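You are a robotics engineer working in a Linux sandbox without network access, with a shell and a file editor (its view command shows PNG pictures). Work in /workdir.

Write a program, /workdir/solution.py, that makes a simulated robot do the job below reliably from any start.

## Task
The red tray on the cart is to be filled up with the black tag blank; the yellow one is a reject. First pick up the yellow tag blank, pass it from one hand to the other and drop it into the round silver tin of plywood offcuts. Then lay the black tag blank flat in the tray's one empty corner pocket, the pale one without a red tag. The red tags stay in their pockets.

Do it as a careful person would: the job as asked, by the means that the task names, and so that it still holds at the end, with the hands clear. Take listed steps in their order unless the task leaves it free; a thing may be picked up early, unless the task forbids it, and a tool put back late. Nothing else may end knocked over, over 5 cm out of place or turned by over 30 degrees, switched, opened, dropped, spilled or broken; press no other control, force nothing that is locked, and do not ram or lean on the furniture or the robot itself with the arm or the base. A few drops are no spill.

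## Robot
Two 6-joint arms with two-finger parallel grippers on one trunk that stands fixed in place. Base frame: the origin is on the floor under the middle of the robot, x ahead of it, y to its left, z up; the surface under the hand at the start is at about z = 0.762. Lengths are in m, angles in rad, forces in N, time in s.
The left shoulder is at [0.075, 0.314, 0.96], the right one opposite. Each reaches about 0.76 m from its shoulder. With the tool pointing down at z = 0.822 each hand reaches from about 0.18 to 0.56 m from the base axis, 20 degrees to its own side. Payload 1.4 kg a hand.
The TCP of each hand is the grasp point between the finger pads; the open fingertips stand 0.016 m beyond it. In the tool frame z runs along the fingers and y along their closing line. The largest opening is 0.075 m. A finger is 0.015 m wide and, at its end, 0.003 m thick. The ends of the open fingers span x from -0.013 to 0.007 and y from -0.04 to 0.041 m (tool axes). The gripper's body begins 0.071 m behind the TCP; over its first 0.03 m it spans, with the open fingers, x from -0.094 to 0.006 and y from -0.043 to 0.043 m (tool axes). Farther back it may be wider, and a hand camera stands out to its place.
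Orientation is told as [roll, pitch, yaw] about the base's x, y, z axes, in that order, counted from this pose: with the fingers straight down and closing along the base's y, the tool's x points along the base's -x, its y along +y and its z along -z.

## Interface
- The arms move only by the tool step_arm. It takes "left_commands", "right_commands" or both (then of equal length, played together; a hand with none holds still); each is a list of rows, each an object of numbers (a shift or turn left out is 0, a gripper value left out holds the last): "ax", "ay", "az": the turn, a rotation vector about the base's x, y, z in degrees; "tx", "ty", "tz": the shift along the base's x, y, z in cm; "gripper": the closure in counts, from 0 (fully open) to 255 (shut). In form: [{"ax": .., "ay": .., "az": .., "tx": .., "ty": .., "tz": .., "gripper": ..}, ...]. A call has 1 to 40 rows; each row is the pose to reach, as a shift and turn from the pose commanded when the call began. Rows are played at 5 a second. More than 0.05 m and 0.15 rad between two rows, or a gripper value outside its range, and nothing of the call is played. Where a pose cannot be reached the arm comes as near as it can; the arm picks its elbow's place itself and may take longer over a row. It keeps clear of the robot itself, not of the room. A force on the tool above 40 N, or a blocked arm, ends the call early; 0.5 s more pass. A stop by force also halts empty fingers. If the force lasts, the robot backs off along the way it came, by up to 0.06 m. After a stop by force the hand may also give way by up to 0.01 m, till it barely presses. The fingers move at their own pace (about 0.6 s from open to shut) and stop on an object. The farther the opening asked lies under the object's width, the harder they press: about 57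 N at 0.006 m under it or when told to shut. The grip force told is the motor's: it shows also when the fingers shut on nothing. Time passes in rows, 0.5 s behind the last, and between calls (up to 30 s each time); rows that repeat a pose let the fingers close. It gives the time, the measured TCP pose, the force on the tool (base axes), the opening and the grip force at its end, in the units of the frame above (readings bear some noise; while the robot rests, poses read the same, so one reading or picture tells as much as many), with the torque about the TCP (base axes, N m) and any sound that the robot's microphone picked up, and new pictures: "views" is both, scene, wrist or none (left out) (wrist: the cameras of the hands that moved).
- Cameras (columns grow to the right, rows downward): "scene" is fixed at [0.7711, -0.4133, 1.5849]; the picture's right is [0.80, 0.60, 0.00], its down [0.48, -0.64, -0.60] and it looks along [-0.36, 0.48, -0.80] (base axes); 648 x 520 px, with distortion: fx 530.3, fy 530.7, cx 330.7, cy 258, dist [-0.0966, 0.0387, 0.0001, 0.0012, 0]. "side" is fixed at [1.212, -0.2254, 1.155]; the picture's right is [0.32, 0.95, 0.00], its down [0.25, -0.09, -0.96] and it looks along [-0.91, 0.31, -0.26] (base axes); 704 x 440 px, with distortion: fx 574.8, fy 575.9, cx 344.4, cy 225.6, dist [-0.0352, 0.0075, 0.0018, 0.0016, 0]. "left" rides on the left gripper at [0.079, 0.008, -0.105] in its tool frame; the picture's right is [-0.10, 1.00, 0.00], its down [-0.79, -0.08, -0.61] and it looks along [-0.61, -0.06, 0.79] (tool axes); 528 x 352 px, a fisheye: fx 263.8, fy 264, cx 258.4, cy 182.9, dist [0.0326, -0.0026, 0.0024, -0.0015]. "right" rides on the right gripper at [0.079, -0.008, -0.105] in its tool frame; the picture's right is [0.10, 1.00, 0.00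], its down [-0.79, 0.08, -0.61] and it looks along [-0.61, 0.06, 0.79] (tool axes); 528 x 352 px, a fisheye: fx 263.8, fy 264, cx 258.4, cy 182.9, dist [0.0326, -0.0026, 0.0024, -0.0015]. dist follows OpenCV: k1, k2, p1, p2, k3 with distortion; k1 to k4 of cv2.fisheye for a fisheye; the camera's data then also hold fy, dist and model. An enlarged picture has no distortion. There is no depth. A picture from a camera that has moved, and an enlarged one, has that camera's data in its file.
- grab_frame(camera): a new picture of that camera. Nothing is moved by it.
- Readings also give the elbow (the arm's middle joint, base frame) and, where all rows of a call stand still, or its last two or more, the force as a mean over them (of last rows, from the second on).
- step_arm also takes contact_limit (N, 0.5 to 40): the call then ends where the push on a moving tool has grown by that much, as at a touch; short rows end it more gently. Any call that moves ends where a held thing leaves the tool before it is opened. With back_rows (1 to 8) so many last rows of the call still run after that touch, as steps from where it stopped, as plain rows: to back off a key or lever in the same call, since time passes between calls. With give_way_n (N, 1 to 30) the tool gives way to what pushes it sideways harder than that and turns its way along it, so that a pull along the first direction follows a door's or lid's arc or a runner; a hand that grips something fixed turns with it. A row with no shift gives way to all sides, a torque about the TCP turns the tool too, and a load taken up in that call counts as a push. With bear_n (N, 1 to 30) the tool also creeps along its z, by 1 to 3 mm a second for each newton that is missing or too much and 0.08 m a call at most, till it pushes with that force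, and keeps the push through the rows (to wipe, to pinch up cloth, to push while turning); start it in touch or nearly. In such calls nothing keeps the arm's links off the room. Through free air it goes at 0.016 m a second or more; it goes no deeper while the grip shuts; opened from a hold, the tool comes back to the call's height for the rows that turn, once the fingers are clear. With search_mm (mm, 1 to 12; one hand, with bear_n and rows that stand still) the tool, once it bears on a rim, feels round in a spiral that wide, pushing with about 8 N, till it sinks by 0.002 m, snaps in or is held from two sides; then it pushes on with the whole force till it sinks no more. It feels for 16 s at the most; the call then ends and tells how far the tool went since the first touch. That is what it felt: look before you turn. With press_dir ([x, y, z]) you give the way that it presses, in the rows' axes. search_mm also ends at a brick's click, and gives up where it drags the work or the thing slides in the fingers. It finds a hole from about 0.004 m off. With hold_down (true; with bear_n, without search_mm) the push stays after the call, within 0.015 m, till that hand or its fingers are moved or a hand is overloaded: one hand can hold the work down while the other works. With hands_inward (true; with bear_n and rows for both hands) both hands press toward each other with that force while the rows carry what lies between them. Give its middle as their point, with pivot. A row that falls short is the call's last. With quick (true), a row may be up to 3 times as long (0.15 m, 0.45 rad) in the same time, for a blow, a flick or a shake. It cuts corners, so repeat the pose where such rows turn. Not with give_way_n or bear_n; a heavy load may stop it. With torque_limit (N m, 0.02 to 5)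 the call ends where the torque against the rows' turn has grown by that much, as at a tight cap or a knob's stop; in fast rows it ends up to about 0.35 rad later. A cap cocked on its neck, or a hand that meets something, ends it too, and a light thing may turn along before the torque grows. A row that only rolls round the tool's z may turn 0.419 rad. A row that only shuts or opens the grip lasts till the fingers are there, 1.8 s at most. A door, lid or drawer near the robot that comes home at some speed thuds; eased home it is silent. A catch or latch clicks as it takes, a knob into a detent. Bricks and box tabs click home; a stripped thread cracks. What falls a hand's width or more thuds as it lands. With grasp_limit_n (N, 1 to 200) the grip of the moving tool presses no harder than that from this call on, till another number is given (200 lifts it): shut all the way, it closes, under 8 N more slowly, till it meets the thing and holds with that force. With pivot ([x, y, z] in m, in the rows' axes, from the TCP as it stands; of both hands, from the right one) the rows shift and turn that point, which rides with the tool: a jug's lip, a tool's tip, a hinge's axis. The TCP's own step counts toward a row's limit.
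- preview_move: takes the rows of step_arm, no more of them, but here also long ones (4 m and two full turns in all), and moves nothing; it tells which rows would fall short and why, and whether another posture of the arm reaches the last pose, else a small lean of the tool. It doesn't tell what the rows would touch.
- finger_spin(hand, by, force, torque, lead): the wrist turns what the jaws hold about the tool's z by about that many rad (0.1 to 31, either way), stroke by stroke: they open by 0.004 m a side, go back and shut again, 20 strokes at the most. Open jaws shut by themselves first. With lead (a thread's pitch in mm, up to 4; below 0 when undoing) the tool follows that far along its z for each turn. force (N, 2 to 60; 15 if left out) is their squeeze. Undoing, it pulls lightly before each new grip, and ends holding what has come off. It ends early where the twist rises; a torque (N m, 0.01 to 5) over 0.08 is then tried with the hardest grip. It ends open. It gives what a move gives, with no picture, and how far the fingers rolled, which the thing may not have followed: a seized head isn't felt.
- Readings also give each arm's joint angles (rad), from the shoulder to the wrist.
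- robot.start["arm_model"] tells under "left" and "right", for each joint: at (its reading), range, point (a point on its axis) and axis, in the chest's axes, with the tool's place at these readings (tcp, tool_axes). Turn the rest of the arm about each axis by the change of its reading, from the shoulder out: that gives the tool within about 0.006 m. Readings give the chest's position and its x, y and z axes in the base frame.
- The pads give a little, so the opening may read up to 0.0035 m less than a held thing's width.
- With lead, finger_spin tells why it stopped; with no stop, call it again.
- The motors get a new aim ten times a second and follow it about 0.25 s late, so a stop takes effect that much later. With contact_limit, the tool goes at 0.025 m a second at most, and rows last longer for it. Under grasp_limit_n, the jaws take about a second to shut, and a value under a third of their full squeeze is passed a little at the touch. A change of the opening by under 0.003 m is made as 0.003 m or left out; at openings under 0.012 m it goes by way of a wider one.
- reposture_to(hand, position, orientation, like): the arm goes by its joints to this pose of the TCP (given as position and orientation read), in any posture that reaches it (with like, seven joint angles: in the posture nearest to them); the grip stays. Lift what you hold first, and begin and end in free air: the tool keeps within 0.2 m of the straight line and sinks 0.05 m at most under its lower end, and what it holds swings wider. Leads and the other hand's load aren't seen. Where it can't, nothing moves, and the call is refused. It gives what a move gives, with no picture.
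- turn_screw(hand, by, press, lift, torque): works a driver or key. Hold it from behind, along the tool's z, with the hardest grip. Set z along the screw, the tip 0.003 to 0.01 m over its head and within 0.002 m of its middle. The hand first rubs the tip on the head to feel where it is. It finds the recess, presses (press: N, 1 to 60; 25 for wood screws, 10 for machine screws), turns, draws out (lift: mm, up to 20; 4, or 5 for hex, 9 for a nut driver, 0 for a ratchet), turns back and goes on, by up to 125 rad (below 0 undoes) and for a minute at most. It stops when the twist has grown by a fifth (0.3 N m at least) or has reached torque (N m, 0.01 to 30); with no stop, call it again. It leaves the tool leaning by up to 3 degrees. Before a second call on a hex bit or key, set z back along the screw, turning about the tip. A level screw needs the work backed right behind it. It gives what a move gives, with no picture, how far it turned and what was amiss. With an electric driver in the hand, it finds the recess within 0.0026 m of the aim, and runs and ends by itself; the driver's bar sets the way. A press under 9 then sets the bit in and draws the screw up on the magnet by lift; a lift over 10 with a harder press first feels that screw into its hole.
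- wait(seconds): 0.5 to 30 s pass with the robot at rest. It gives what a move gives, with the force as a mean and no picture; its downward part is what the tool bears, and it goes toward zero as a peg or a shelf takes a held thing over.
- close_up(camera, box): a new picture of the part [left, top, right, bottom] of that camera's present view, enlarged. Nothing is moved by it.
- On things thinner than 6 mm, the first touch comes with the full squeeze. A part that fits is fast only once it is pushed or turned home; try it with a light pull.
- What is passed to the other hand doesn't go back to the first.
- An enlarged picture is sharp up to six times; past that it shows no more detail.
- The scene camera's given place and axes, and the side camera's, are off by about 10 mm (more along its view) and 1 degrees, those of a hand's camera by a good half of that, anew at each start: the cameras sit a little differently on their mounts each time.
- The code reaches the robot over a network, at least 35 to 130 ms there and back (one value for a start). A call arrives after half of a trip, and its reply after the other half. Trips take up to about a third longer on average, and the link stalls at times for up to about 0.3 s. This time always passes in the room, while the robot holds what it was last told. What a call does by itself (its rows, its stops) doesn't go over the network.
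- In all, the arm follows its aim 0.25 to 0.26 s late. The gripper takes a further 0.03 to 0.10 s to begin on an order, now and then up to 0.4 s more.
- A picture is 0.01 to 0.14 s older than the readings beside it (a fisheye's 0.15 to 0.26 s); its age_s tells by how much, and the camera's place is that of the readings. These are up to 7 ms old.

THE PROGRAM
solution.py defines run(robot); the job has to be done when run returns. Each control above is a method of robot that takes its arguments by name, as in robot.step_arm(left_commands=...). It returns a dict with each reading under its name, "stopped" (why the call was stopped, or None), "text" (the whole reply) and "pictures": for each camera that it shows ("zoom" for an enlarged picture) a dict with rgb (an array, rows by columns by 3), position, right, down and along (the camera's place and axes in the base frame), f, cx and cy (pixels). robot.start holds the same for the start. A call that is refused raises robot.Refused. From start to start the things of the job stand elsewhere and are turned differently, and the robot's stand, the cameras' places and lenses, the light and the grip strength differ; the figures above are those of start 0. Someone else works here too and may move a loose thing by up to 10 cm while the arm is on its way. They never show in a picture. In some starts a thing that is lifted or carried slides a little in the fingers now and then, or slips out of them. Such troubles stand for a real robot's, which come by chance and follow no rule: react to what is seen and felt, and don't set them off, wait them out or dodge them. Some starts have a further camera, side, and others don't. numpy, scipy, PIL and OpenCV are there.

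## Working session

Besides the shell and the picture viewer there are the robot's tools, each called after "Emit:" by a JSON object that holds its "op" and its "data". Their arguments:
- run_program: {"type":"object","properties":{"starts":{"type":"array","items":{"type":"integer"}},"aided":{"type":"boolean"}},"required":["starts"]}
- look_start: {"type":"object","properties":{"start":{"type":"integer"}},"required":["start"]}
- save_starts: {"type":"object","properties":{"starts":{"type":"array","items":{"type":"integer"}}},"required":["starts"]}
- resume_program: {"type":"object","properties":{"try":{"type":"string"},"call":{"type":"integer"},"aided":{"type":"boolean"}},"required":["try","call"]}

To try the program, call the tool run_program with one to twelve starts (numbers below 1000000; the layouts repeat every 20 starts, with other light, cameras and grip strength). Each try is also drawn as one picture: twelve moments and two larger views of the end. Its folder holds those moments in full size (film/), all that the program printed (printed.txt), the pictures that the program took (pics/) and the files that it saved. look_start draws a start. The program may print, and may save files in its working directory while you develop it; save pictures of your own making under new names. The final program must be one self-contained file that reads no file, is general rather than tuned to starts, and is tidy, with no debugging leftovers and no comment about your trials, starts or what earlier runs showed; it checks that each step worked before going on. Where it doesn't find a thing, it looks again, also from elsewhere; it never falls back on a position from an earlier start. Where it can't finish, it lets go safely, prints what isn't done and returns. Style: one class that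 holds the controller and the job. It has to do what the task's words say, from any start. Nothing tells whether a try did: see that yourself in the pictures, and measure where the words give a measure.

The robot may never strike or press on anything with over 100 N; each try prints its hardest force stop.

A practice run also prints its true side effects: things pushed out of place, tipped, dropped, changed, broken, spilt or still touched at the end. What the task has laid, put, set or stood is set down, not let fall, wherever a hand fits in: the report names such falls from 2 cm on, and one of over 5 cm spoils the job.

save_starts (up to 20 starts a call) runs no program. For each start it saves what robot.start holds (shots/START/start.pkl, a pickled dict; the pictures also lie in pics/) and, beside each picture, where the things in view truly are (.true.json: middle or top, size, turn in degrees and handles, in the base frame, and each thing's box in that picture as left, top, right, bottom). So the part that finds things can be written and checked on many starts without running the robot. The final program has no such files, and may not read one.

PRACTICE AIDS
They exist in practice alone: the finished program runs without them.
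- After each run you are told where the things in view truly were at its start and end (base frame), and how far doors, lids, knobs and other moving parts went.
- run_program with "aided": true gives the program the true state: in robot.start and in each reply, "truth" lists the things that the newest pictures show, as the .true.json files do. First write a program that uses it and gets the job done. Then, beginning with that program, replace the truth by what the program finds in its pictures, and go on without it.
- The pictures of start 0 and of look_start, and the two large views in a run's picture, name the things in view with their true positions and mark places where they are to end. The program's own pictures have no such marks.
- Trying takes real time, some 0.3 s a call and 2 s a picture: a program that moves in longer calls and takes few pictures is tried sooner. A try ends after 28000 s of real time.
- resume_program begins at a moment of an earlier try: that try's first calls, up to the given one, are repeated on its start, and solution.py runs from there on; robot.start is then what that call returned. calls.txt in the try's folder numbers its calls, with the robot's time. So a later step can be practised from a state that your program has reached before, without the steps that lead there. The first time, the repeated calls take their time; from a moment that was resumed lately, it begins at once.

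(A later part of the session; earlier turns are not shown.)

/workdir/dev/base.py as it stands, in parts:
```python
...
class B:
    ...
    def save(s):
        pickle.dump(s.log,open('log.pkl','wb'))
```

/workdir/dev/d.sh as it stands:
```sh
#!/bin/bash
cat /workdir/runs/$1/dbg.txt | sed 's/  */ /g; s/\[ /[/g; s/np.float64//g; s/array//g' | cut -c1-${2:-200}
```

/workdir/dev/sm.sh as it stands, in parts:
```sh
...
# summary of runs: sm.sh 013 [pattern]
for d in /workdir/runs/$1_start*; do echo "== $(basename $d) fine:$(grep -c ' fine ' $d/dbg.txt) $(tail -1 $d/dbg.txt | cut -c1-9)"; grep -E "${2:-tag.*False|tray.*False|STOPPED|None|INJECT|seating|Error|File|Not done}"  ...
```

Emit:
{"op": "run_program", "data": {"starts": [319,339,359,379,399,419]}}

```text
start 319: the program ran to its end; ended at 359 s after 306 calls; force stops 0; side effects: none; picture: runs/028_start319/film.png
truly, at the start (base frame, m): yellow tag blank middle [0.55, 0.246, 0.764], turned 139.0 degrees; offcut tin middle [0.484, -0.294, 0.797], turned 86.0 degrees; black tag blank middle [0.55, -0.015, 0.771], turned -90.0 degrees; red tray corner pocket top [0.526, -0.139, 0.766], turned -90.0 degrees; plywood offcut middle [0.462, -0.32, 0.769], turned -40.0 degrees; red tag blank middle [0.526, -0.056, 0.768], turned -90.0 degrees; plywood offcut middle [0.502, -0.323, 0.769], turned 32.0 degrees; red tag blank middle [0.581, -0.139, 0.768], turned -90.0 degrees; red tag blank middle [0.527, 0.026, 0.768], turned -90.0 degrees; red tag blank middle [0.581, -0.056, 0.768], turned -90.0 degrees; red tag blank middle [0.582, 0.026, 0.768], turned -90.0 degrees; red tag blank middle [0.527, 0.109, 0.768], turned -90.0 degrees; red tray middle [0.62, -0.015, 0.765], turned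 -90.0 degrees; red tag blank middle [0.658, -0.139, 0.768], turned -90.0 degrees
truly, at the end (base frame, m): yellow tag blank middle [0.496, -0.29, 0.774], turned -178.0 degrees; offcut tin middle [0.484, -0.294, 0.797], turned 86.0 degrees; black tag blank middle [0.527, -0.14, 0.768], turned -90.0 degrees; red tray corner pocket top [0.527, -0.139, 0.766], turned -90.0 degrees; plywood offcut middle [0.462, -0.32, 0.769], turned -40.0 degrees; plywood offcut middle [0.502, -0.323, 0.769], turned 32.0 degrees
[351|224] seating [-0.03  0.06 -0.34] 1.371 [-0.16 -0.41 -0.52 -0.28]
Done: the yellow tag blank is in the tin, and the black one lies in the tray's corner pocket.

start 339: the program ran to its end; ended at 282 s after 246 calls; force stops 0; side effects: none; picture: runs/028_start339/film.png
truly, at the start (base frame, m): yellow tag blank middle [0.55, 0.246, 0.764], turned 139.0 degrees; offcut tin middle [0.484, -0.294, 0.797], turned 86.0 degrees; black tag blank middle [0.55, -0.015, 0.771], turned -90.0 degrees; red tray corner pocket top [0.526, -0.139, 0.766], turned -90.0 degrees; plywood offcut middle [0.452, -0.281, 0.769], turned -112.0 degrees; plywood offcut middle [0.462, -0.32, 0.769], turned -40.0 degrees; plywood offcut middle [0.517, -0.286, 0.769], turned 104.0 degrees; plywood offcut middle [0.502, -0.323, 0.769], turned 32.0 degrees; red tag blank middle [0.526, -0.056, 0.768], turned -90.0 degrees; red tag blank middle [0.581, -0.139, 0.768], turned -90.0 degrees; red tag blank middle [0.527, 0.026, 0.768], turned -90.0 degrees; red tag blank middle [0.581, -0.056, 0.768], turned -90.0 degrees
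truly, at the end (base frame, m): yellow tag blank middle [0.494, -0.289, 0.774], turned -180.0 degrees; offcut tin middle [0.484, -0.296, 0.797], turned 86.0 degrees; black tag blank middle [0.527, -0.139, 0.768], turned -90.0 degrees; red tray corner pocket top [0.527, -0.139, 0.766], turned -90.0 degrees; plywood offcut middle [0.462, -0.322, 0.769], turned -40.0 degrees; plywood offcut middle [0.452, -0.283, 0.769], turned -112.0 degrees; plywood offcut middle [0.502, -0.325, 0.769], turned 32.0 degrees
[274|197] seating [-0.74 -0.53 -0.22] 0.713 [ 0.08 -0.65 -0.52  0.2 ]
Done: the yellow tag blank is in the tin, and the black one lies in the tray's corner pocket.

start 359: the program ran to its end; ended at 217 s after 173 calls; force stops 0; side effects: none; picture: runs/028_start359/film.png
truly, at the start (base frame, m): yellow tag blank middle [0.55, 0.246, 0.764], turned 139.0 degrees; offcut tin middle [0.484, -0.294, 0.797], turned 86.0 degrees; black tag blank middle [0.55, -0.015, 0.771], turned -90.0 degrees; red tray corner pocket top [0.526, -0.139, 0.766], turned -90.0 degrees; plywood offcut middle [0.452, -0.281, 0.769], turned -112.0 degrees; plywood offcut middle [0.462, -0.32, 0.769], turned -40.0 degrees; red tag blank middle [0.526, -0.056, 0.768], turned -90.0 degrees; plywood offcut middle [0.502, -0.323, 0.769], turned 32.0 degrees; red tag blank middle [0.581, -0.139, 0.768], turned -90.0 degrees; red tag blank middle [0.527, 0.026, 0.768], turned -90.0 degrees; red tag blank middle [0.581, -0.056, 0.768], turned -90.0 degrees; red tag blank middle [0.582, 0.026, 0.768], turned -90.0 degrees; red tag blank middle [0.527, 0.109, 0.768], turned -90.0 degrees; red tray middle [0.62, -0.015, 0.765], turned -90.0 degrees; red tag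 blank middle [0.658, -0.139, 0.768], turned -90.0 degrees
truly, at the end (base frame, m): yellow tag blank middle [0.492, -0.289, 0.774], turned -176.0 degrees; offcut tin middle [0.484, -0.294, 0.797], turned 86.0 degrees; black tag blank middle [0.527, -0.14, 0.768], turned -90.0 degrees; red tray corner pocket top [0.527, -0.139, 0.766], turned -90.0 degrees; plywood offcut middle [0.462, -0.32, 0.769], turned -40.0 degrees; plywood offcut middle [0.453, -0.281, 0.769], turned -112.0 degrees; plywood offcut middle [0.502, -0.323, 0.769], turned 32.0 degrees
[209|116] seating [ 0.17  0.32 -0.09] 1.031 [ 0.12 -0.1  -0.29 -0.08]
Done: the yellow tag blank is in the tin, and the black one lies in the tray's corner pocket.

start 379: the program ran to its end; ended at 249 s after 202 calls; force stops 0; side effects: none; picture: runs/028_start379/film.png
truly, at the start (base frame, m): yellow tag blank middle [0.55, 0.246, 0.764], turned 139.0 degrees; offcut tin middle [0.484, -0.294, 0.797], turned 86.0 degrees; black tag blank middle [0.55, -0.015, 0.771], turned -90.0 degrees; red tray corner pocket top [0.526, -0.139, 0.766], turned -90.0 degrees; plywood offcut middle [0.452, -0.281, 0.769], turned -112.0 degrees; plywood offcut middle [0.462, -0.32, 0.769], turned -40.0 degrees; red tag blank middle [0.526, -0.056, 0.768], turned -90.0 degrees; red tag blank middle [0.581, -0.139, 0.768], turned -90.0 degrees; red tag blank middle [0.527, 0.026, 0.768], turned -90.0 degrees; red tag blank middle [0.581, -0.056, 0.768], turned -90.0 degrees; red tag blank middle [0.582, 0.026, 0.768], turned -90.0 degrees; red tag blank middle [0.527, 0.109, 0.768], turned -90.0 degrees; red tray middle [0.62, -0.015, 0.765], turned -90.0 degrees
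truly, at the end (base frame, m): yellow tag blank middle [0.493, -0.287, 0.774], turned -179.0 degrees; offcut tin middle [0.484, -0.294, 0.797], turned 86.0 degrees; black tag blank middle [0.527, -0.139, 0.768], turned -90.0 degrees; red tray corner pocket top [0.527, -0.139, 0.766], turned -90.0 degrees; plywood offcut middle [0.462, -0.32, 0.769], turned -40.0 degrees; plywood offcut middle [0.452, -0.281, 0.769], turned -112.0 degrees
[241|138] seating [-0.33 -0.4  -0.67] 1.098 [-0.43 -0.6  -0.91 -0.74]
Done: the yellow tag blank is in the tin, and the black one lies in the tray's corner pocket.

start 399: the program ran to its end; ended at 250 s after 213 calls; force stops 0; side effects: none; picture: runs/028_start399/film.png
truly, at the start (base frame, m): yellow tag blank middle [0.55, 0.246, 0.764], turned 139.0 degrees; offcut tin middle [0.484, -0.294, 0.797], turned 86.0 degrees; black tag blank middle [0.55, -0.015, 0.771], turned -90.0 degrees; red tray corner pocket top [0.526, -0.139, 0.766], turned -90.0 degrees; plywood offcut middle [0.517, -0.286, 0.769], turned 104.0 degrees; red tag blank middle [0.526, -0.056, 0.768], turned -90.0 degrees; red tag blank middle [0.581, -0.139, 0.768], turned -90.0 degrees; red tag blank middle [0.527, 0.026, 0.768], turned -90.0 degrees; red tag blank middle [0.581, -0.056, 0.768], turned -90.0 degrees; red tag blank middle [0.582, 0.026, 0.768], turned -90.0 degrees
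truly, at the end (base frame, m): yellow tag blank middle [0.493, -0.288, 0.774], turned -177.0 degrees; offcut tin middle [0.484, -0.294, 0.797], turned 86.0 degrees; black tag blank middle [0.526, -0.139, 0.768], turned -90.0 degrees; red tray corner pocket top [0.526, -0.138, 0.766], turned -90.0 degrees
[242|139] seating [ 0.46 -0.79  0.03] 0.7 [ 0.11  0.01 -0.04  0.06]
Done: the yellow tag blank is in the tin, and the black one lies in the tray's corner pocket.

start 419: the program ran to its end; ended at 322 s after 280 calls; force stops 0; side effects: none; picture: runs/028_start419/film.png
truly, at the start (base frame, m): yellow tag blank middle [0.55, 0.246, 0.764], turned 139.0 degrees; offcut tin middle [0.484, -0.294, 0.797], turned 86.0 degrees; black tag blank middle [0.55, -0.015, 0.771], turned -90.0 degrees; red tray corner pocket top [0.526, -0.139, 0.766], turned -90.0 degrees; plywood offcut middle [0.452, -0.281, 0.769], turned -112.0 degrees; plywood offcut middle [0.486, -0.26, 0.769], turned 176.0 degrees; plywood offcut middle [0.462, -0.32, 0.769], turned -40.0 degrees; red tag blank middle [0.526, -0.056, 0.768], turned -90.0 degrees; red tag blank middle [0.581, -0.139, 0.768], turned -90.0 degrees; red tag blank middle [0.527, 0.026, 0.768], turned -90.0 degrees; red tag blank middle [0.581, -0.056, 0.768], turned -90.0 degrees; red tag blank middle [0.582, 0.026, 0.768], turned -90.0 degrees; red tag blank middle [0.527, 0.109, 0.768], turned -90.0 degrees; red tray middle [0.62, -0.015, 0.765], turned -90.0 degrees; red tag blank middle [0.658, -0.139, 0.768], turned -90.0 degrees
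truly, at the end (base frame, m): yellow tag blank middle [0.47, -0.291, 0.774], turned -171.0 degrees; offcut tin middle [0.46, -0.294, 0.797], turned 90.0 degrees; black tag blank middle [0.52, -0.139, 0.768], turned -91.0 degrees; red tray corner pocket top [0.521, -0.137, 0.766], turned -91.0 degrees; plywood offcut middle [0.441, -0.322, 0.769], turned -36.0 degrees; plywood offcut middle [0.429, -0.284, 0.769], turned -108.0 degrees; plywood offcut middle [0.461, -0.261, 0.769], turned 180.0 degrees
[314|233] seating [-0.11  1.65  0.08] -0.288 [0.15 0.02 0.01 0.14]
Done: the yellow tag blank is in the tin, and the black one lies in the tray's corner pocket.
```

```bash
cd /workdir && for s in 319 339 359 379 399 419; do echo "=== $s"; awk '/sighting black/{f=1} f' runs/028_start$s/dbg.txt | grep -E "sighting|grasp|regrip|seating|gripped|False|STOPPED|None" | sed 's/  */ /g; s/\[ /[/g; s/np.float64//g' | cut -c1-140; echo "fine: $(grep -c ' fine ' runs/028_start$s/dbg.txt)"; done
```

```text
=== 319
[117|57] sighting black [564. 8. 772.]
[117|58] grasp ('right', (-0.4363323129985824))
[127|62] grasp ('right', (-0.2617993877991494))
[151|85] gripped 0.045 [-6.7, -2.7, 4.7]
[155|87] regrip? 0.288 31.741
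[160|88] STOPPED stopped in row 6 (right hand): the force on the tool changed by as much as was asked; the commanded pose now lies on the ro
[171|89] sighting black [560. -50. 772.]
[171|90] grasp ('right', (0.5235987755982988))
[180|94] grasp ('right', (0.3490658503988659))
[194|111] gripped 0.045 [5.5, 2.3, 4.0]
[197|113] regrip? 0.4 0
[197|115] tray [(79, 215), (343, 463)] False
[200|116] STOPPED stopped in row 3 (right hand): the force on the tool changed by as much as was asked; the commanded pose now lies on the r
[210|117] sighting black [560. -50. 772.]
[210|118] grasp ('right', (0.5235987755982988))
[219|122] grasp ('right', (0.3490658503988659))
[238|139] gripped 0.045 [-1.1, -0.9, 3.4]
[241|141] regrip? 0.4 0
[241|143] tray [(94, 239), (360, 483)] False
[243|144] STOPPED stopped in row 2 (right hand): the force on the tool changed by as much as was asked; the commanded pose now lies on the r
[254|145] sighting black [560. -50. 772.]
[254|146] grasp ('right', (0.5235987755982988))
[264|150] grasp ('right', (0.3490658503988659))
[282|167] gripped 0.045 [6.0, 3.1, 4.4]
[284|169] regrip? 0.4 0
[284|171] tray [(82, 222), (358, 471)] False
[286|172] STOPPED stopped in row 2 (right hand): the force on the tool changed by as much as was asked; the commanded pose now lies on the r
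[297|173] sighting black [560. -50. 772.]
[297|174] grasp ('right', (0.5235987755982988))
[307|178] grasp ('right', (0.3490658503988659))
[325|197] gripped 0.045 [-1.6, -1.0, 3.7]
[329|199] regrip? 0.4 0
[351|224] seating [-0.03 0.06 -0.34] 1.371 [-0.16 -0.41 -0.52 -0.28]
fine: 12
=== 339
[122|49] sighting black [556. -56. 772.]
[122|50] grasp ('right', (0.5235987755982988))
[133|54] grasp ('right', (-0.2617993877991494))
[143|58] grasp ('right', (-0.3490658503988659))
[166|83] gripped 0.045 [2.5, -2.4, 6.9]
[170|85] regrip? 0.443 23.273
[175|86] STOPPED stopped in row 5 (right hand): the force on the tool changed by as much as was asked; the commanded pose now lies on the ro
[186|87] sighting black [548. -113. 772.]
[186|88] grasp ('right', (0.2617993877991494))
[195|92] grasp ('right', (0.0))
[204|96] grasp ('right', (-0.08726646259971647))
[222|115] gripped 0.045 [-4.5, -2.0, 1.6]
[226|117] regrip? 0.353 7.218
[274|197] seating [-0.74 -0.53 -0.22] 0.713 [0.08 -0.65 -0.52 0.2 ]
fine: 51
=== 359
[118|51] sighting black [560. 0. 772.]
[118|52] grasp ('right', (-0.3490658503988659))
[127|56] grasp ('right', (-0.2617993877991494))
[146|71] gripped 0.045 [5.6, 2.0, 3.1]
[150|73] regrip? 0.298 23.883
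[155|74] STOPPED stopped in row 6 (right hand): the force on the tool changed by as much as was asked; the commanded pose now lies on the ro
[166|75] sighting black [554. -54. 772.]
[166|76] grasp ('right', (0.5235987755982988))
[175|80] grasp ('right', (0.3490658503988659))
[194|97] gripped 0.045 [-4.8, -3.7, 0.0]
[196|99] regrip? 0.438 0
[209|116] seating [0.17 0.32 -0.09] 1.031 [0.12 -0.1 -0.29 -0.08]
fine: 6
=== 379
[123|43] sighting black [531. -37. 772.]
[123|44] grasp ('right', (0.3490658503988659))
[134|48] grasp ('right', (-0.3490658503988659))
[144|52] grasp ('right', (-0.2617993877991494))
[159|69] gripped 0.045 [-5.0, -2.2, 3.2]
[164|71] regrip? 0.362 20.583
[168|72] STOPPED stopped in row 1 (right hand): the force on the tool changed by as much as was asked; the commanded pose now lies on the ro
[178|73] sighting black [521. -97. 772.]
[178|74] grasp ('right', (0.08726646259971647))
[187|78] grasp ('right', (0.3490658503988659))
[213|106] gripped 0.045 [-3.8, -1.9, 5.3]
[217|108] regrip? 0.584 0
[241|138] seating [-0.33 -0.4 -0.67] 1.098 [-0.43 -0.6 -0.91 -0.74]
fine: 15
=== 399
[140|56] sighting black [557. -18. 772.]
[140|57] grasp ('right', (-0.2617993877991494))
[151|61] grasp ('right', (-0.3490658503988659))
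[174|89] gripped 0.045 [1.4, -2.6, 9.4]
[179|91] regrip? 0.363 33.365
[185|92] STOPPED stopped in row 5 (right hand): the force on the tool changed by as much as was asked; the commanded pose now lies on the ro
[196|93] sighting black [551. -74. 772.]
[196|94] grasp ('right', (0.4363323129985824))
[205|98] grasp ('right', (0.3490658503988659))
[224|117] gripped 0.045 [5.5, 2.5, 3.1]
[226|119] regrip? 0.473 0
[242|139] seating [0.46 -0.79 0.03] 0.7 [0.11 0.01 -0.04 0.06]
fine: 9
=== 419
[127|50] sighting black [553. -30. 772.]
[127|51] grasp ('right', (0.5235987755982988))
[137|55] grasp ('right', (-0.2617993877991494))
[147|59] grasp ('right', (-0.2617993877991494))
[171|80] gripped 0.045 [5.2, 1.5, 4.5]
[176|82] regrip? 0.349 23.883
[182|83] STOPPED stopped in row 6 (right hand): the force on the tool changed by as much as was asked; the commanded pose now lies on the ro
[193|84] sighting black [549. -84. 772.]
[193|85] grasp ('right', (0.3490658503988659))
[203|89] grasp ('right', (0.0))
[213|93] grasp ('right', (-0.08726646259971647))
[228|110] gripped 0.045 [-3.3, -0.6, 4.1]
[233|112] regrip? 0.29 11.75
[314|233] seating [-0.11 1.65 0.08] -0.288 [0.15 0.02 0.01 0.14]
fine: 86
```

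View /workdir/runs/028_start419/film.png

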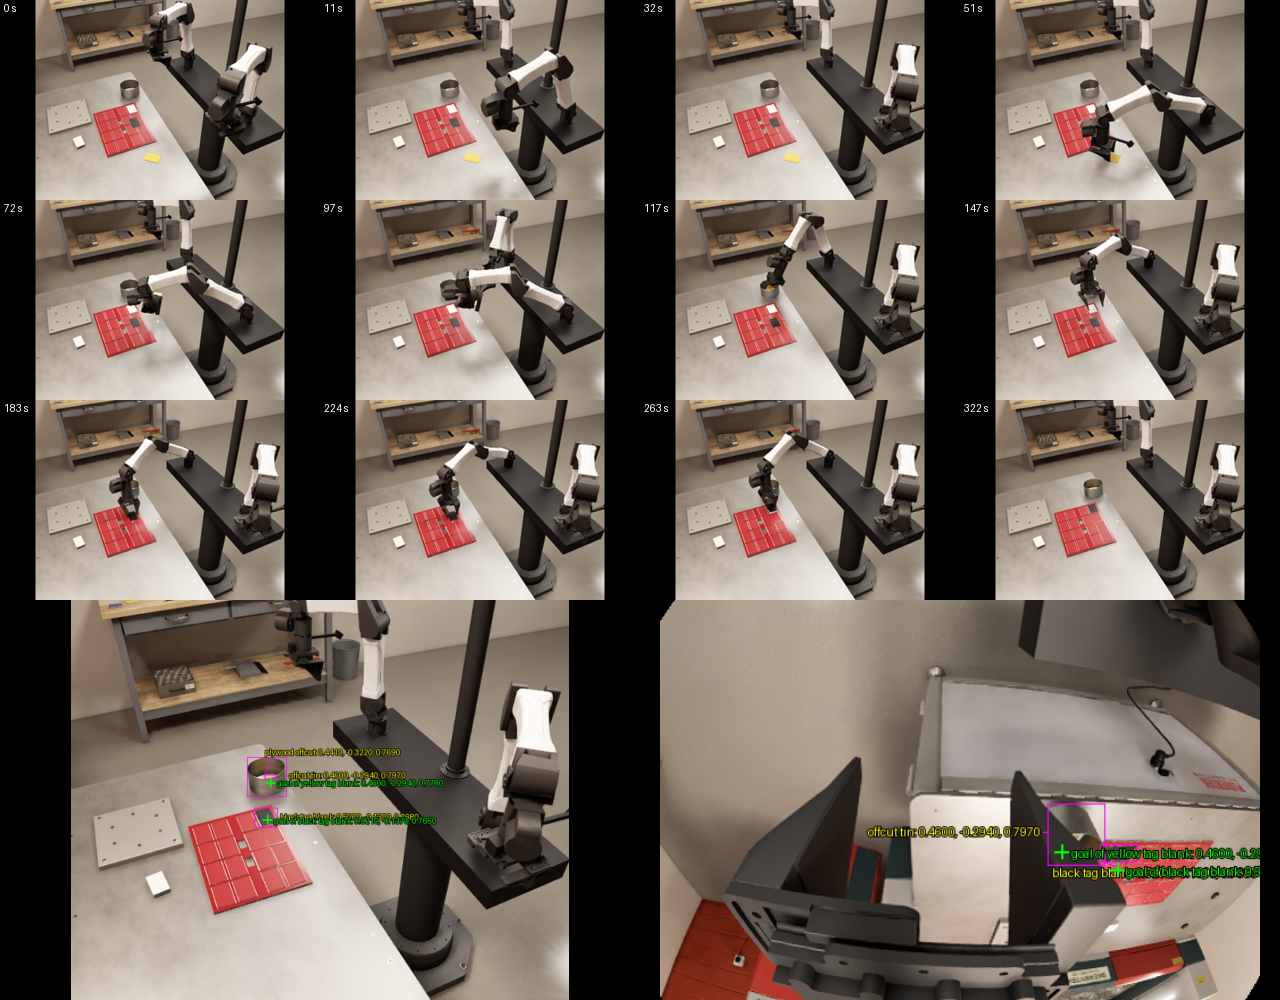

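```bash
cd /workdir/dev && ./d.sh 028_start419 170 | awk '/\|112\] regrip/{f=1} f' | head -130
```

```text
[233|112] regrip? 0.29 11.75
[233|113] tag black fixed 195 [45, 51, 45, 53] True 
[233|114] tray [(102, 131), (204, 232)] True
[233|115] fine [67.77 -20.03 14.38] [0.12 0.33 -0.13] -66.326 4.0 [13.0, 3.6, -1.8]
[236|116] tag black fixed 195 [45, 52, 45, 53] True 
[236|117] tray [(98, 117), (158, 179)] True
[236|118] fine [24.72 -9.03 17.21] [-0.22 -0.08 0.36] -23.362 4.0 [6.5, 2.3, -0.9]
[238|119] tag black fixed 195 [45, 46, 45, 53] True 
[238|120] tray [(104, 104), (126, 142)] True
[238|121] fine [0.14 -1.28 8.57] [0.18 -0.39 -0.33] 0.005 4.0 [10.8, 2.8, -1.8]
[239|122] fine [-0.17 0.04 6.66] [0.28 -0.27 0.08] 1.292 4.0 [3.5, 2.0, -0.6]
[240|123] fine [0.34 -0.66 6.77] [-0.35 -0.39 0.02] 0.823 4.0 [7.4, 1.9, -1.0]
[241|124] fine [0.53 -0.88 6.68] [-0.35 -0.39 0.14] 0.535 4.0 [5.6, 2.5, 0.1]
[242|125] fine [-1.26 -1.05 5.74] [-0.22 0.01 -0.37] 0.092 4.0 [-3.4, -1.2, 1.1]
[243|126] fine [-0.34 -0.18 6.07] [-0.17 0.01 -0.25] 1.061 4.0 [0.5, 1.2, 1.1]
[244|127] fine [-0.32 0.08 5.87] [-0.24 0.01 0.15] 1.121 4.0 [-2.2, -0.5, 0.4]
[244|128] tag black fixed 195 [45, 44, 45, 53] True 
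[244|129] tray [(104, 104), (111, 137)] True
[244|130] fine [-1.34 -0.91 6.69] [-0.47 0.03 0.05] 0.145 4.0 [-2.2, -0.5, 0.4]
[245|131] fine [-1.03 -0.75 6.6 ] [-0.24 0.03 0.07] 0.443 4.0 [-6.5, -0.9, 0.9]
[246|132] fine [-0.02 -0.8 5.94] [-0.24 0.09 0.18] 0.578 4.0 [-10.4, -3.6, 1.0]
[247|133] fine [-0.15 -0.89 6.14] [-0.24 0.14 0.07] 0.565 4.0 [-1.8, -1.1, 2.0]
[248|134] fine [-1.02 -1.06 6. ] [-0.24 0.03 0.07] 0.4 4.0 [-6.0, -1.1, 1.4]
[249|135] fine [-0.22 -0.99 6.23] [-0.24 0.03 0.18] 0.388 4.0 [-2.6, -1.5, 3.0]
[250|136] fine [-0.05 -1.09 5.84] [-0.23 0.14 -0.1 ] 0.347 4.0 [-6.1, -2.3, 3.0]
[250|137] tag black fixed 195 [45, 51, 45, 53] True 
[250|138] tray [(102, 102), (111, 136)] True
[250|139] fine [-1.47 -1.21 6.14] [-0.35 0.17 -0.24] -0.062 4.0 [-6.1, -2.3, 3.0]
[251|140] fine [-1.57 -1.31 6.14] [-0.35 0.17 -0.24] -0.166 4.0 [-5.4, -0.5, 3.3]
[252|141] fine [-1.48 -1.41 6.34] [-0.35 0.17 -0.24] -0.077 4.0 [3.6, 0.7, 3.7]
[253|142] fine [-1.03 -0.34 5.35] [0.33 0.23 -0.12] 0.427 4.0 [-0.8, -1.3, 3.9]
[254|143] fine [-0.71 -0.26 5.06] [0.33 0.23 -0.12] 0.741 4.0 [4.1, -1.3, 7.5]
[255|144] fine [-0.8 -0.84 5.58] [-0.3 0.4 -0.06] 0.618 4.0 [5.9, 1.5, 7.0]
[256|145] fine [-0.85 -0.61 5.37] [-0.19 0.29 -0.05] 0.633 4.0 [0.5, 1.1, 6.4]
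[256|146] tag black fixed 195 [45, 45, 45, 53] True 
[256|147] tray [(102, 102), (109, 134)] True
[256|148] fine [-1.26 -0.73 5.68] [-0.22 0.38 -0.06] 0.216 4.0 [0.5, 1.1, 6.4]
[257|149] fine [-1.19 -0.73 5.69] [-0.22 0.5 -0.06] 0.283 4.0 [2.1, -0.5, 6.2]
[258|150] fine [-0.59 -0.46 5.98] [-0.22 0.15 0.05] 0.887 4.0 [-0.2, -1.2, 7.4]
[259|151] fine [-0.39 -0.47 5.89] [-0.22 0.15 0.05] 0.999 4.0 [0.0, -1.6, 7.9]
[260|152] fine [-0.7 -0.55 5.98] [-0.22 0.15 0.05] 0.783 4.0 [8.2, 2.4, 9.0]
[260|153] fine [0.4 -0.45 6.19] [-0.1 -0.19 -0.05] 1.016 4.0 [-1.5, -0.7, 8.4]
[261|154] fine [0.2 -0.45 6.09] [-0.1 -0.19 -0.05] 1.024 4.0 [0.5, -0.1, 8.9]
[261|155] tag black fixed 195 [45, 49, 45, 53] True 
[261|156] tray [(87, 87), (110, 138)] True
[261|157] fine [0.56 -0.44 6.44] [-0.13 -0.08 -0.04] 0.922 4.0 [0.5, -0.1, 8.9]
[263|158] fine [0.26 -0.22 6.34] [-0.08 -0.03 0.08] 1.209 4.0 [0.5, 0.1, 8.7]
[263|159] fine [0.36 -0.22 6.14] [-0.08 -0.03 0.08] 1.103 4.0 [-2.7, -0.5, 10.3]
[264|160] fine [-0.23 -0.08 6.02] [-0.01 -0.03 -0.03] 1.261 4.0 [-3.7, -0.4, 10.4]
[265|161] fine [0.58 -0.02 6.04] [-0.02 -0.02 0.09] 0.89 4.0 [-0.4, -1.0, 10.8]
[266|162] fine [0.47 -0.11 6.14] [-0.02 -0.02 0.09] 0.997 4.0 [0.5, 0.5, 11.1]
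[267|163] fine [-0.13 -0.18 5.82] [-0.01 -0.03 -0.03] 1.3 4.0 [-1.7, -0.8, 12.4]
[267|164] tag black fixed 195 [45, 50, 45, 53] True 
[267|165] tray [(86, 86), (113, 138)] True
[267|166] fine [0.58 -0.18 6.32] [-0.01 -0.07 0.05] 0.905 4.0 [-1.7, -0.8, 12.4]
[268|167] fine [0.38 -0.27 6.22] [-0.01 -0.07 0.05] 1.106 4.0 [-2.3, -1.1, 11.8]
[269|168] fine [0.58 -0.28 6.22] [-0.01 -0.07 0.05] 0.906 4.0 [1.4, 0.3, 13.1]
[270|169] fine [0.21 -0.21 5.43] [-0.13 0.28 0.03] 1.272 4.0 [-1.1, 0.0, 13.7]
[270|170] tag black fixed 195 [45, 48, 45, 53] True 
[270|171] tray [(102, 102), (109, 134)] True
[270|172] fine [-0.68 -0.46 5.66] [-0.14 0.31 0.01] 0.816 4.0 [-1.1, 0.0, 13.7]
[272|173] fine [-0.91 -0.45 5.66] [-0.14 0.43 0.01] 0.584 4.0 [1.6, -0.4, 13.8]
[273|174] fine [-0.76 -0.42 5.65] [-0.02 0.25 -0.09] 0.702 4.0 [-3.8, -0.7, 14.9]
[274|175] fine [-0.97 -0.64 5.75] [-0.13 0.25 -0.1 ] 0.487 4.0 [1.1, 0.7, 14.9]
[274|176] fine [-0.67 -0.55 5.66] [-0.13 0.25 -0.1 ] 0.794 4.0 [1.4, -0.3, 16.3]
[275|177] fine [-0.17 -0.68 5.57] [-0.14 0.25 0.01] 0.809 4.0 [0.3, -0.1, 16.9]
[276|178] fine [-0.45 -1.03 6.06] [-0.02 0.08 -0.09] 0.418 4.0 [4.4, 1.2, 16.4]
[276|179] tag black fixed 195 [45, 50, 45, 53] True 
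[276|180] tray [(86, 86), (112, 137)] True
[276|181] fine [0.75 -0.49 6.13] [-0.05 0.02 -0.08] 0.721 4.0 [4.4, 1.2, 16.4]
[278|182] fine [0.76 -0.43 5.83] [-0.16 0.02 -0.09] 0.702 4.0 [2.2, 1.1, 17.0]
[279|183] fine [0.09 -0.56 5.71] [-0.05 -0.09 -0.19] 0.812 4.0 [-1.5, 0.5, 17.2]
[279|184] fine [0.39 -0.5 5.72] [-0.11 -0.09 -0.09] 0.946 4.0 [-0.4, 0.0, 17.7]
[280|185] fine [0.09 -0.56 5.71] [-0.05 -0.09 -0.19] 0.812 4.0 [1.2, 1.1, 17.5]
[281|186] fine [0.19 -0.6 5.81] [-0.16 -0.1 -0.21] 0.769 4.0 [3.5, 0.8, 17.9]
[282|187] fine [0.49 -0.33 5.52] [-0.17 -0.04 0.02] 0.998 4.0 [-6.3, -2.0, 19.0]
[282|188] tag black fixed 195 [45, 51, 45, 53] True 
[282|189] tray [(88, 88), (110, 137)] True
[282|190] fine [0.93 -0.44 6.3 ] [-0.18 -0.03 0.03] 0.557 4.0 [-6.3, -2.0, 19.0]
[284|191] fine [0.36 -0.62 6.28] [-0.18 -0.14 0.03] 0.859 4.0 [-1.9, -0.1, 19.2]
[284|192] fine [0.46 -0.62 6.28] [-0.18 -0.14 0.03] 0.855 4.0 [0.7, 1.3, 19.6]
[285|193] fine [0.46 -0.52 6.18] [-0.18 -0.14 0.03] 0.954 4.0 [0.9, 0.3, 19.4]
[286|194] fine [0.24 0. 5.88] [0.23 0.03 -0.04] 1.244 4.0 [0.1, 0.9, 20.0]
[287|195] fine [0.43 -0.12 5.88] [0.17 0.03 -0.05] 1.046 4.0 [3.2, 1.2, 20.6]
[288|196] fine [0.44 -0.12 5.78] [0.17 0.03 -0.05] 1.043 4.0 [1.1, 2.0, 20.9]
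[288|197] tag black fixed 195 [45, 52, 45, 53] True 
[288|198] tray [(86, 86), (111, 136)] True
[288|199] fine [0.93 -0.19 5.93] [0.12 0.02 0.06] 0.544 4.0 [1.1, 2.0, 20.9]
[289|200] fine [0.83 -0.18 5.83] [0.12 0.02 0.06] 0.64 4.0 [2.0, 0.6, 21.8]
[290|201] fine [0.83 -0.18 5.83] [0.12 0.02 0.06] 0.64 4.0 [1.1, 1.5, 22.6]
[291|202] fine [-0.48 -1.19 5.91] [-0.74 0.3 0.03] 0.293 4.0 [1.4, 1.1, 23.5]
[292|203] fine [-0.55 -0.74 5.3 ] [-0.23 0.3 0.03] 0.745 4.0 [-3.5, 0.5, 23.7]
[292|204] tag black fixed 195 [45, 49, 45, 53] True 
[292|205] tray [(102, 102), (110, 136)] True
[292|206] fine [-0.4 -0.65 5.64] [-0.28 0.32 0.11] 0.775 4.0 [-3.5, 0.5, 23.7]
[293|207] fine [-0.3 -0.66 5.54] [-0.28 0.32 0.11] 0.77 4.0 [-0.1, 0.8, 23.7]
[294|208] fine [-0.5 -0.65 5.53] [-0.28 0.32 0.11] 0.778 4.0 [-3.2, 1.4, 25.0]
[295|209] fine [-0.15 -0.38 5.43] [0.01 0.2 0.14] 1.028 4.0 [-3.5, 1.5, 24.0]
[295|210] tag black fixed 195 [45, 51, 45, 53] True 
[295|211] tray [(95, 95), (111, 136)] True
[295|212] fine [-0.1 -0.45 5.61] [0. 0.23 0.13] 0.963 4.0 [-3.5, 1.5, 24.0]
[296|213] fine [-0.1 -0.55 5.51] [0. 0.23 0.13] 0.862 4.0 [-3.6, 0.8, 24.9]
[297|214] fine [0.07 -0.65 6. ] [0.01 -0.05 0.08] 0.803 4.0 [-0.6, 1.5, 26.6]
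[298|215] fine [0.07 -0.65 5.9 ] [0.01 -0.05 0.08] 0.802 4.0 [0.0, 1.6, 26.3]
[299|216] fine [-0.03 -0.65 5.8 ] [0.01 -0.05 0.08] 0.805 4.0 [0.5, 2.1, 26.6]
[300|217] fine [-0.09 -0.39 5.59] [-0.16 -0.11 0.06] 1.067 4.0 [2.2, 1.6, 27.3]
[301|218] fine [-0.07 0. 5.28] [-0.16 -0.11 0.06] 1.41 4.0 [2.0, 2.0, 27.1]
[301|219] tag black fixed 195 [45, 50, 45, 53] True 
[301|220] tray [(104, 104), (112, 138)] True
[301|221] fine [-0.08 -1.11 6.51] [-0.38 -0.16 0.03] 0.37 4.0 [2.0, 2.0, 27.1]
[302|222] fine [-0.04 -1.9 7.12] [-0.37 -0.17 -0.08] -0.447 4.0 [-2.8, 1.2, 26.6]
[303|223] fine [-0.07 -0.56 6.01] [-0.2 -0.11 -0.07] 0.898 4.0 [2.1, 2.3, 28.9]
[304|224] fine [0.25 -2.21 6.84] [-0.37 -0.11 -0.08] -0.763 4.0 [-2.2, 0.2, 28.3]
[305|225] fine [-0.06 -0.35 5.31] [0.2 -0.05 -0.14] 1.06 4.0 [0.2, 1.4, 29.1]
[305|226] tag black fixed 195 [45, 50, 45, 53] True 
[305|227] tray [(102, 102), (111, 136)] True
[305|228] fine [-0.09 -1.05 5.86] [0.12 -0.07 -0.11] 0.382 4.0 [0.2, 1.4, 29.1]
[306|229] fine [-0.17 -0.75 5.55] [0.11 -0.06 0. ] 0.743 4.0 [-0.4, 0.8, 30.5]
[307|230] fine [-0.07 -0.65 5.45] [0.12 -0.07 -0.11] 0.775 4.0 [0.4, 1.1, 29.2]
[314|231] tag black 223 [45, 73, 42, 60] True 
[314|232] tray [(86, 86), (128, 159)] True
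[314|233] seating [-0.11 1.65 0.08] -0.288 [0.15 0.02 0.01 0.14]
Done: the yellow tag blank is in the tin, and the black one lies in the tray's corner pocket.
```

```bash
cd /workdir/dev && cat show.py; python3 show.py s=528 028_start319:115,143,171,201; ./d.sh 028_start319 150 | sed -n '/|113\]/,/|116\]/p;/|199\]/,$p'
```

```text
import sys,pickle
from p1_geom import *
def img(v,k):
    im=v['rgb'][:,:,::-1].copy()
    if 'free' in v:
        c,_=cv2.findContours((v['free']==0).astype(np.uint8),cv2.RETR_LIST,cv2.CHAIN_APPROX_SIMPLE);cv2.drawContours(im,c,-1,(255,128,0),1)
    def dots(P,col):
        for u in project(v,P):
            if np.abs(u).max()<3000: cv2.circle(im,tuple(int(x*16) for x in u),10,col,-1,cv2.LINE_AA,4)
    if k.get('tag') is not None: dots(apply(k['tag'],TAG_EDGES[0][::4]),(255,0,255))
    if k.get('tray') is not None: dots(apply(k['tray'],TRAY_EDGES[0][::2]),(0,255,0))
    if k.get('points') is not None: dots(np.array(k['points']),(0,255,255))
    for p in k.get('pixels',[]):
        if p is not None: cv2.circle(im,tuple(int(x*16) for x in p),24,(0,255,0),-1,cv2.LINE_AA,4)
    return im
def tile(ims,w=3,size=528):
    ims=[cv2.resize(i,None,fx=size/max(i.shape),fy=size/max(i.shape),interpolation=cv2.INTER_AREA) for i in ims]
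    ims=[np.pad(i,((0,size-i.shape[0]),(0,size-i.shape[1]),(0,0))) for i in ims]
    w=min(w,len(ims))
    while len(ims)%w: ims.append(ims[0]*0)
    return np.vstack([np.hstack(ims[i:i+w]) for i in range(0,len(ims),w)])
if __name__=='__main__':
    ims=[];size=528;w=3
    for a in sys.argv[1:]:
        if a.startswith('s='): size=int(a[2:]);w=1600//size;continue
        run,idx=a.split(':');L=pickle.load(open(f'/workdir/runs/{run}/log.pkl','rb'))[0]
        for i in idx.split(','):
            _,k,_=L[int(i)]
            for v in ([k['view']] if 'view' in k else k['views']):
                im=img(v,k);cv2.putText(im,f'{run[4:]}:{i}',(5,20),0,0.6,(0,255,255),2);ims.append(im)
    cv2.imwrite('/workdir/dev/v.png',tile(ims,w,size))
[197|113] regrip? 0.4 0
[197|114] tag black fixed 194 [45, 52, 45, 52] True 
[197|115] tray [(79, 215), (343, 463)] False
[200|116] STOPPED stopped in row 3 (right hand): the force on the tool changed by as much as was asked; the commanded pose now lies on the row's line,
[329|199] regrip? 0.4 0
[329|200] tag black fixed 192 [45, 50, 45, 52] True 
[329|201] tray [(108, 253), (388, 498)] True
[329|202] fine [-67.92 18.78 19.21] [0.88 0.33 1.33] -66.941 4.0 [9.2, 3.0, 0.4]
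[333|203] tag black fixed 192 [45, 50, 45, 52] True 
[333|204] tray [(144, 323), (391, 527)] True
[333|205] fine [-26.72 7.14 18.45] [0.51 0.04 0.82] -25.549 4.0 [-6.2, -2.1, -0.8]
[336|206] tag black fixed 192 [45, 50, 45, 52] True 
[336|207] tray [(137, 292), (331, 491)] True
[336|208] fine [1.15 0.41 8.46] [0.02 0.28 -0.3 ] 0.231 4.0 [7.5, 2.4, -0.8]
[338|209] fine [0.61 0.29 5.78] [0.29 -0.06 -0.22] 0.803 4.0 [1.5, -0.2, -0.4]
[338|210] fine [0.61 0.51 5.28] [0.4 -0.06 -0.2 ] 0.809 4.0 [5.0, 0.9, -0.5]
[338|211] tag black fixed 192 [45, 50, 45, 52] True 
[338|212] tray [(118, 257), (331, 486)] True
[338|213] fine [1.92 1.21 5.55] [0.17 0.23 -0.38] -0.569 4.0 [5.0, 0.9, -0.5]
[340|214] fine [2.02 0.65 6.66] [-0.09 0.24 -0.17] -0.583 4.0 [-4.3, -1.8, -1.0]
[340|215] fine [0.72 1.09 6.97] [0.18 0.3 -0.04] 0.387 4.0 [1.8, 0.0, -1.3]
[341|216] fine [0.11 1.09 7.09] [0.07 0.01 -0.11] 0.344 4.0 [-4.2, -1.1, -0.3]
[342|217] fine [-0.29 2.51 6.97] [0.45 0.18 -0.02] -1.024 4.0 [5.7, 1.0, -0.1]
[343|218] fine [-0.08 -0.39 2.72] [0.02 -0.16 0.09] 1.058 4.0 [-6.9, -2.2, 0.5]
[343|219] tag black fixed 192 [45, 50, 45, 52] True 
[343|220] tray [(106, 228), (329, 463)] True
[343|221] fine [0.18 -0.24 3.34] [0.1 -0.2 0.04] 1.232 4.0 [-6.9, -2.2, 0.5]
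[351|222] tag black 236 [45, 73, 45, 73] True 
[351|223] tray [(152, 286), (318, 432)] True
[351|224] seating [-0.03 0.06 -0.34] 1.371 [-0.16 -0.41 -0.52 -0.28]
Done: the yellow tag blank is in the tin, and the black one lies in the tray's corner pocket.
```

View /workdir/dev/v.png

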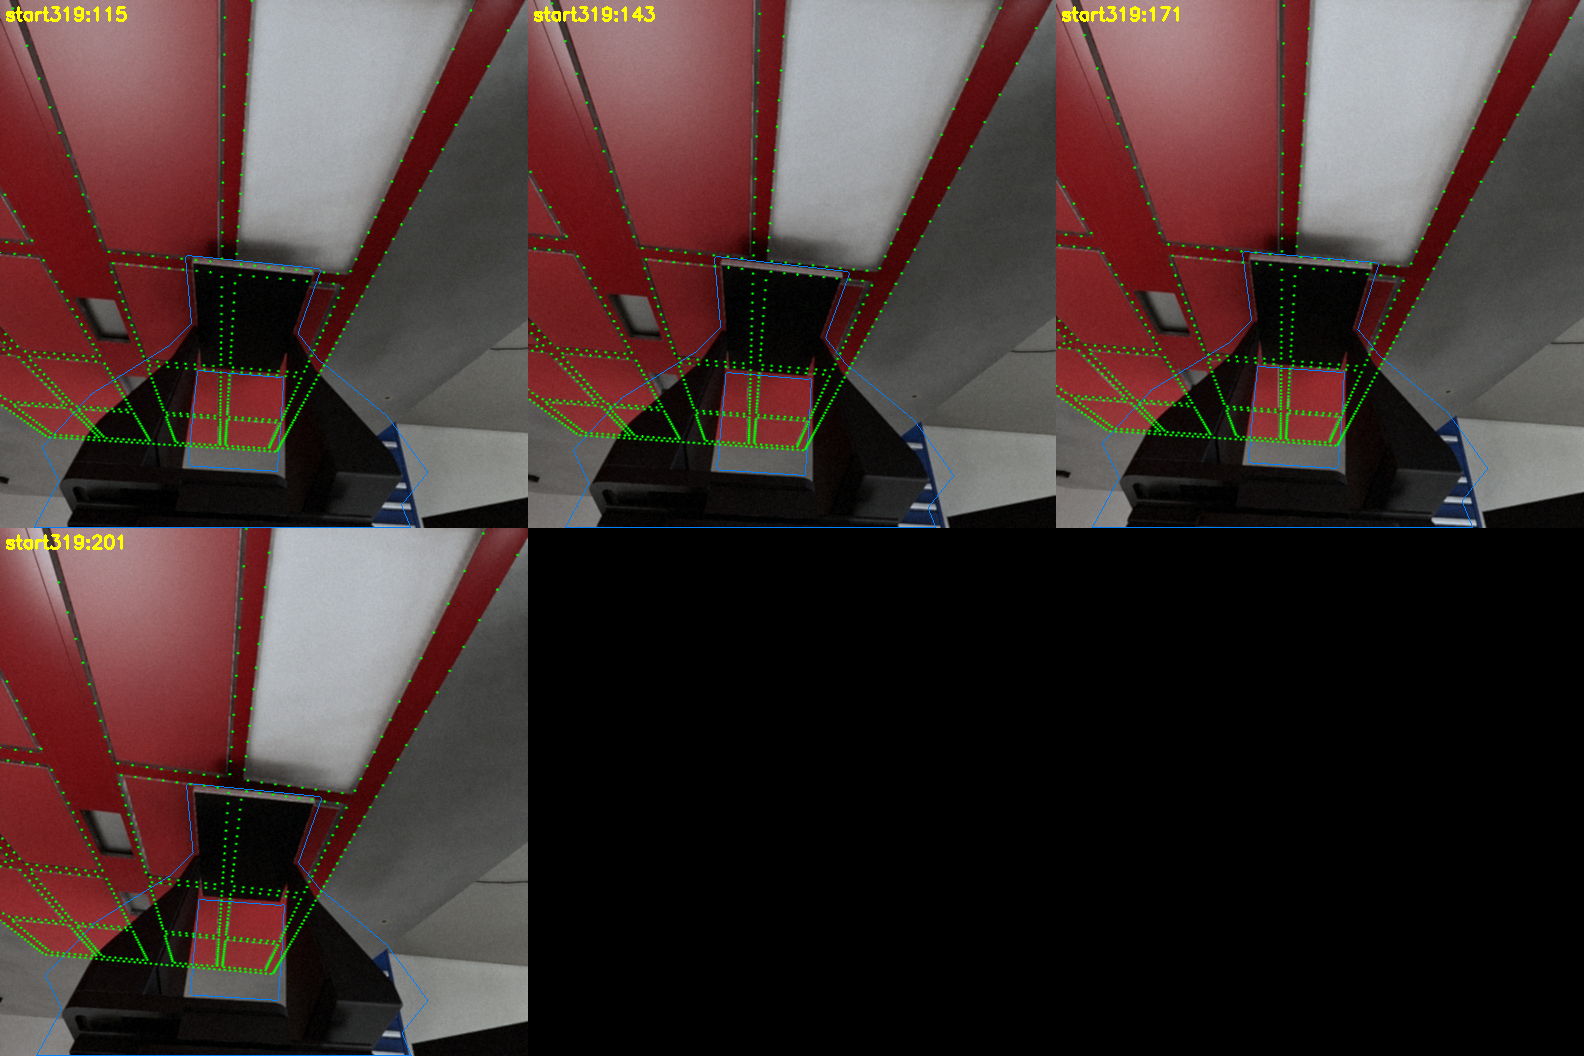

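```bash
cd /workdir && ls runs/028_start419/film; ls runs/028_start419/pics | grep -E "scene|side" | grep png | tr '\n' ' '; python3 - <<'E'
from PIL import Image, ImageDraw
import glob,os
fs=sorted(glob.glob('runs/028_start419/film/*.png'))[6:]
print(Image.open(fs[0]).size)
im=Image.new('RGB',(1500,1000))
for i,f in enumerate(fs):
    p=Image.open(f).convert('RGB'); w,h=p.size
    p=p.crop((int(w*.22),int(h*.27),int(w*.57),int(h*.27)+int(w*.35))).resize((500,500),Image.LANCZOS)
    ImageDraw.Draw(p).text((4,4),os.path.basename(f),fill=(0,255,0))
    im.paste(p,((i%3)*500,(i//3)*500))
im.save('dev/v419.png')
E
cd dev; python3 show.py s=528 028_start419:120,171,227,232; tail -12 ../runs/028_start419/calls.txt
```

```text
00_0s.png
01_11s.png
02_32s.png
03_51s.png
04_72s.png
05_97s.png
06_117s.png
07_147s.png
08_183s.png
09_224s.png
10_263s.png
11_322s.png
000_scene.png 000_side.png 002_scene.png 003_scene.png 004_scene.png 021_scene.png 110_scene.png 163_scene.png (640, 400)
269 306.2 s step_arm
270 307.1 s step_arm
271 308.3 s step_arm
272 309.6 s step_arm
273 310.6 s step_arm
274 311.5 s step_arm
275 312.6 s step_arm
276 313.8 s step_arm
277 314.0 s close_up
278 314.2 s close_up
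279 316.7 s step_arm
280 322.0 s step_arm
```

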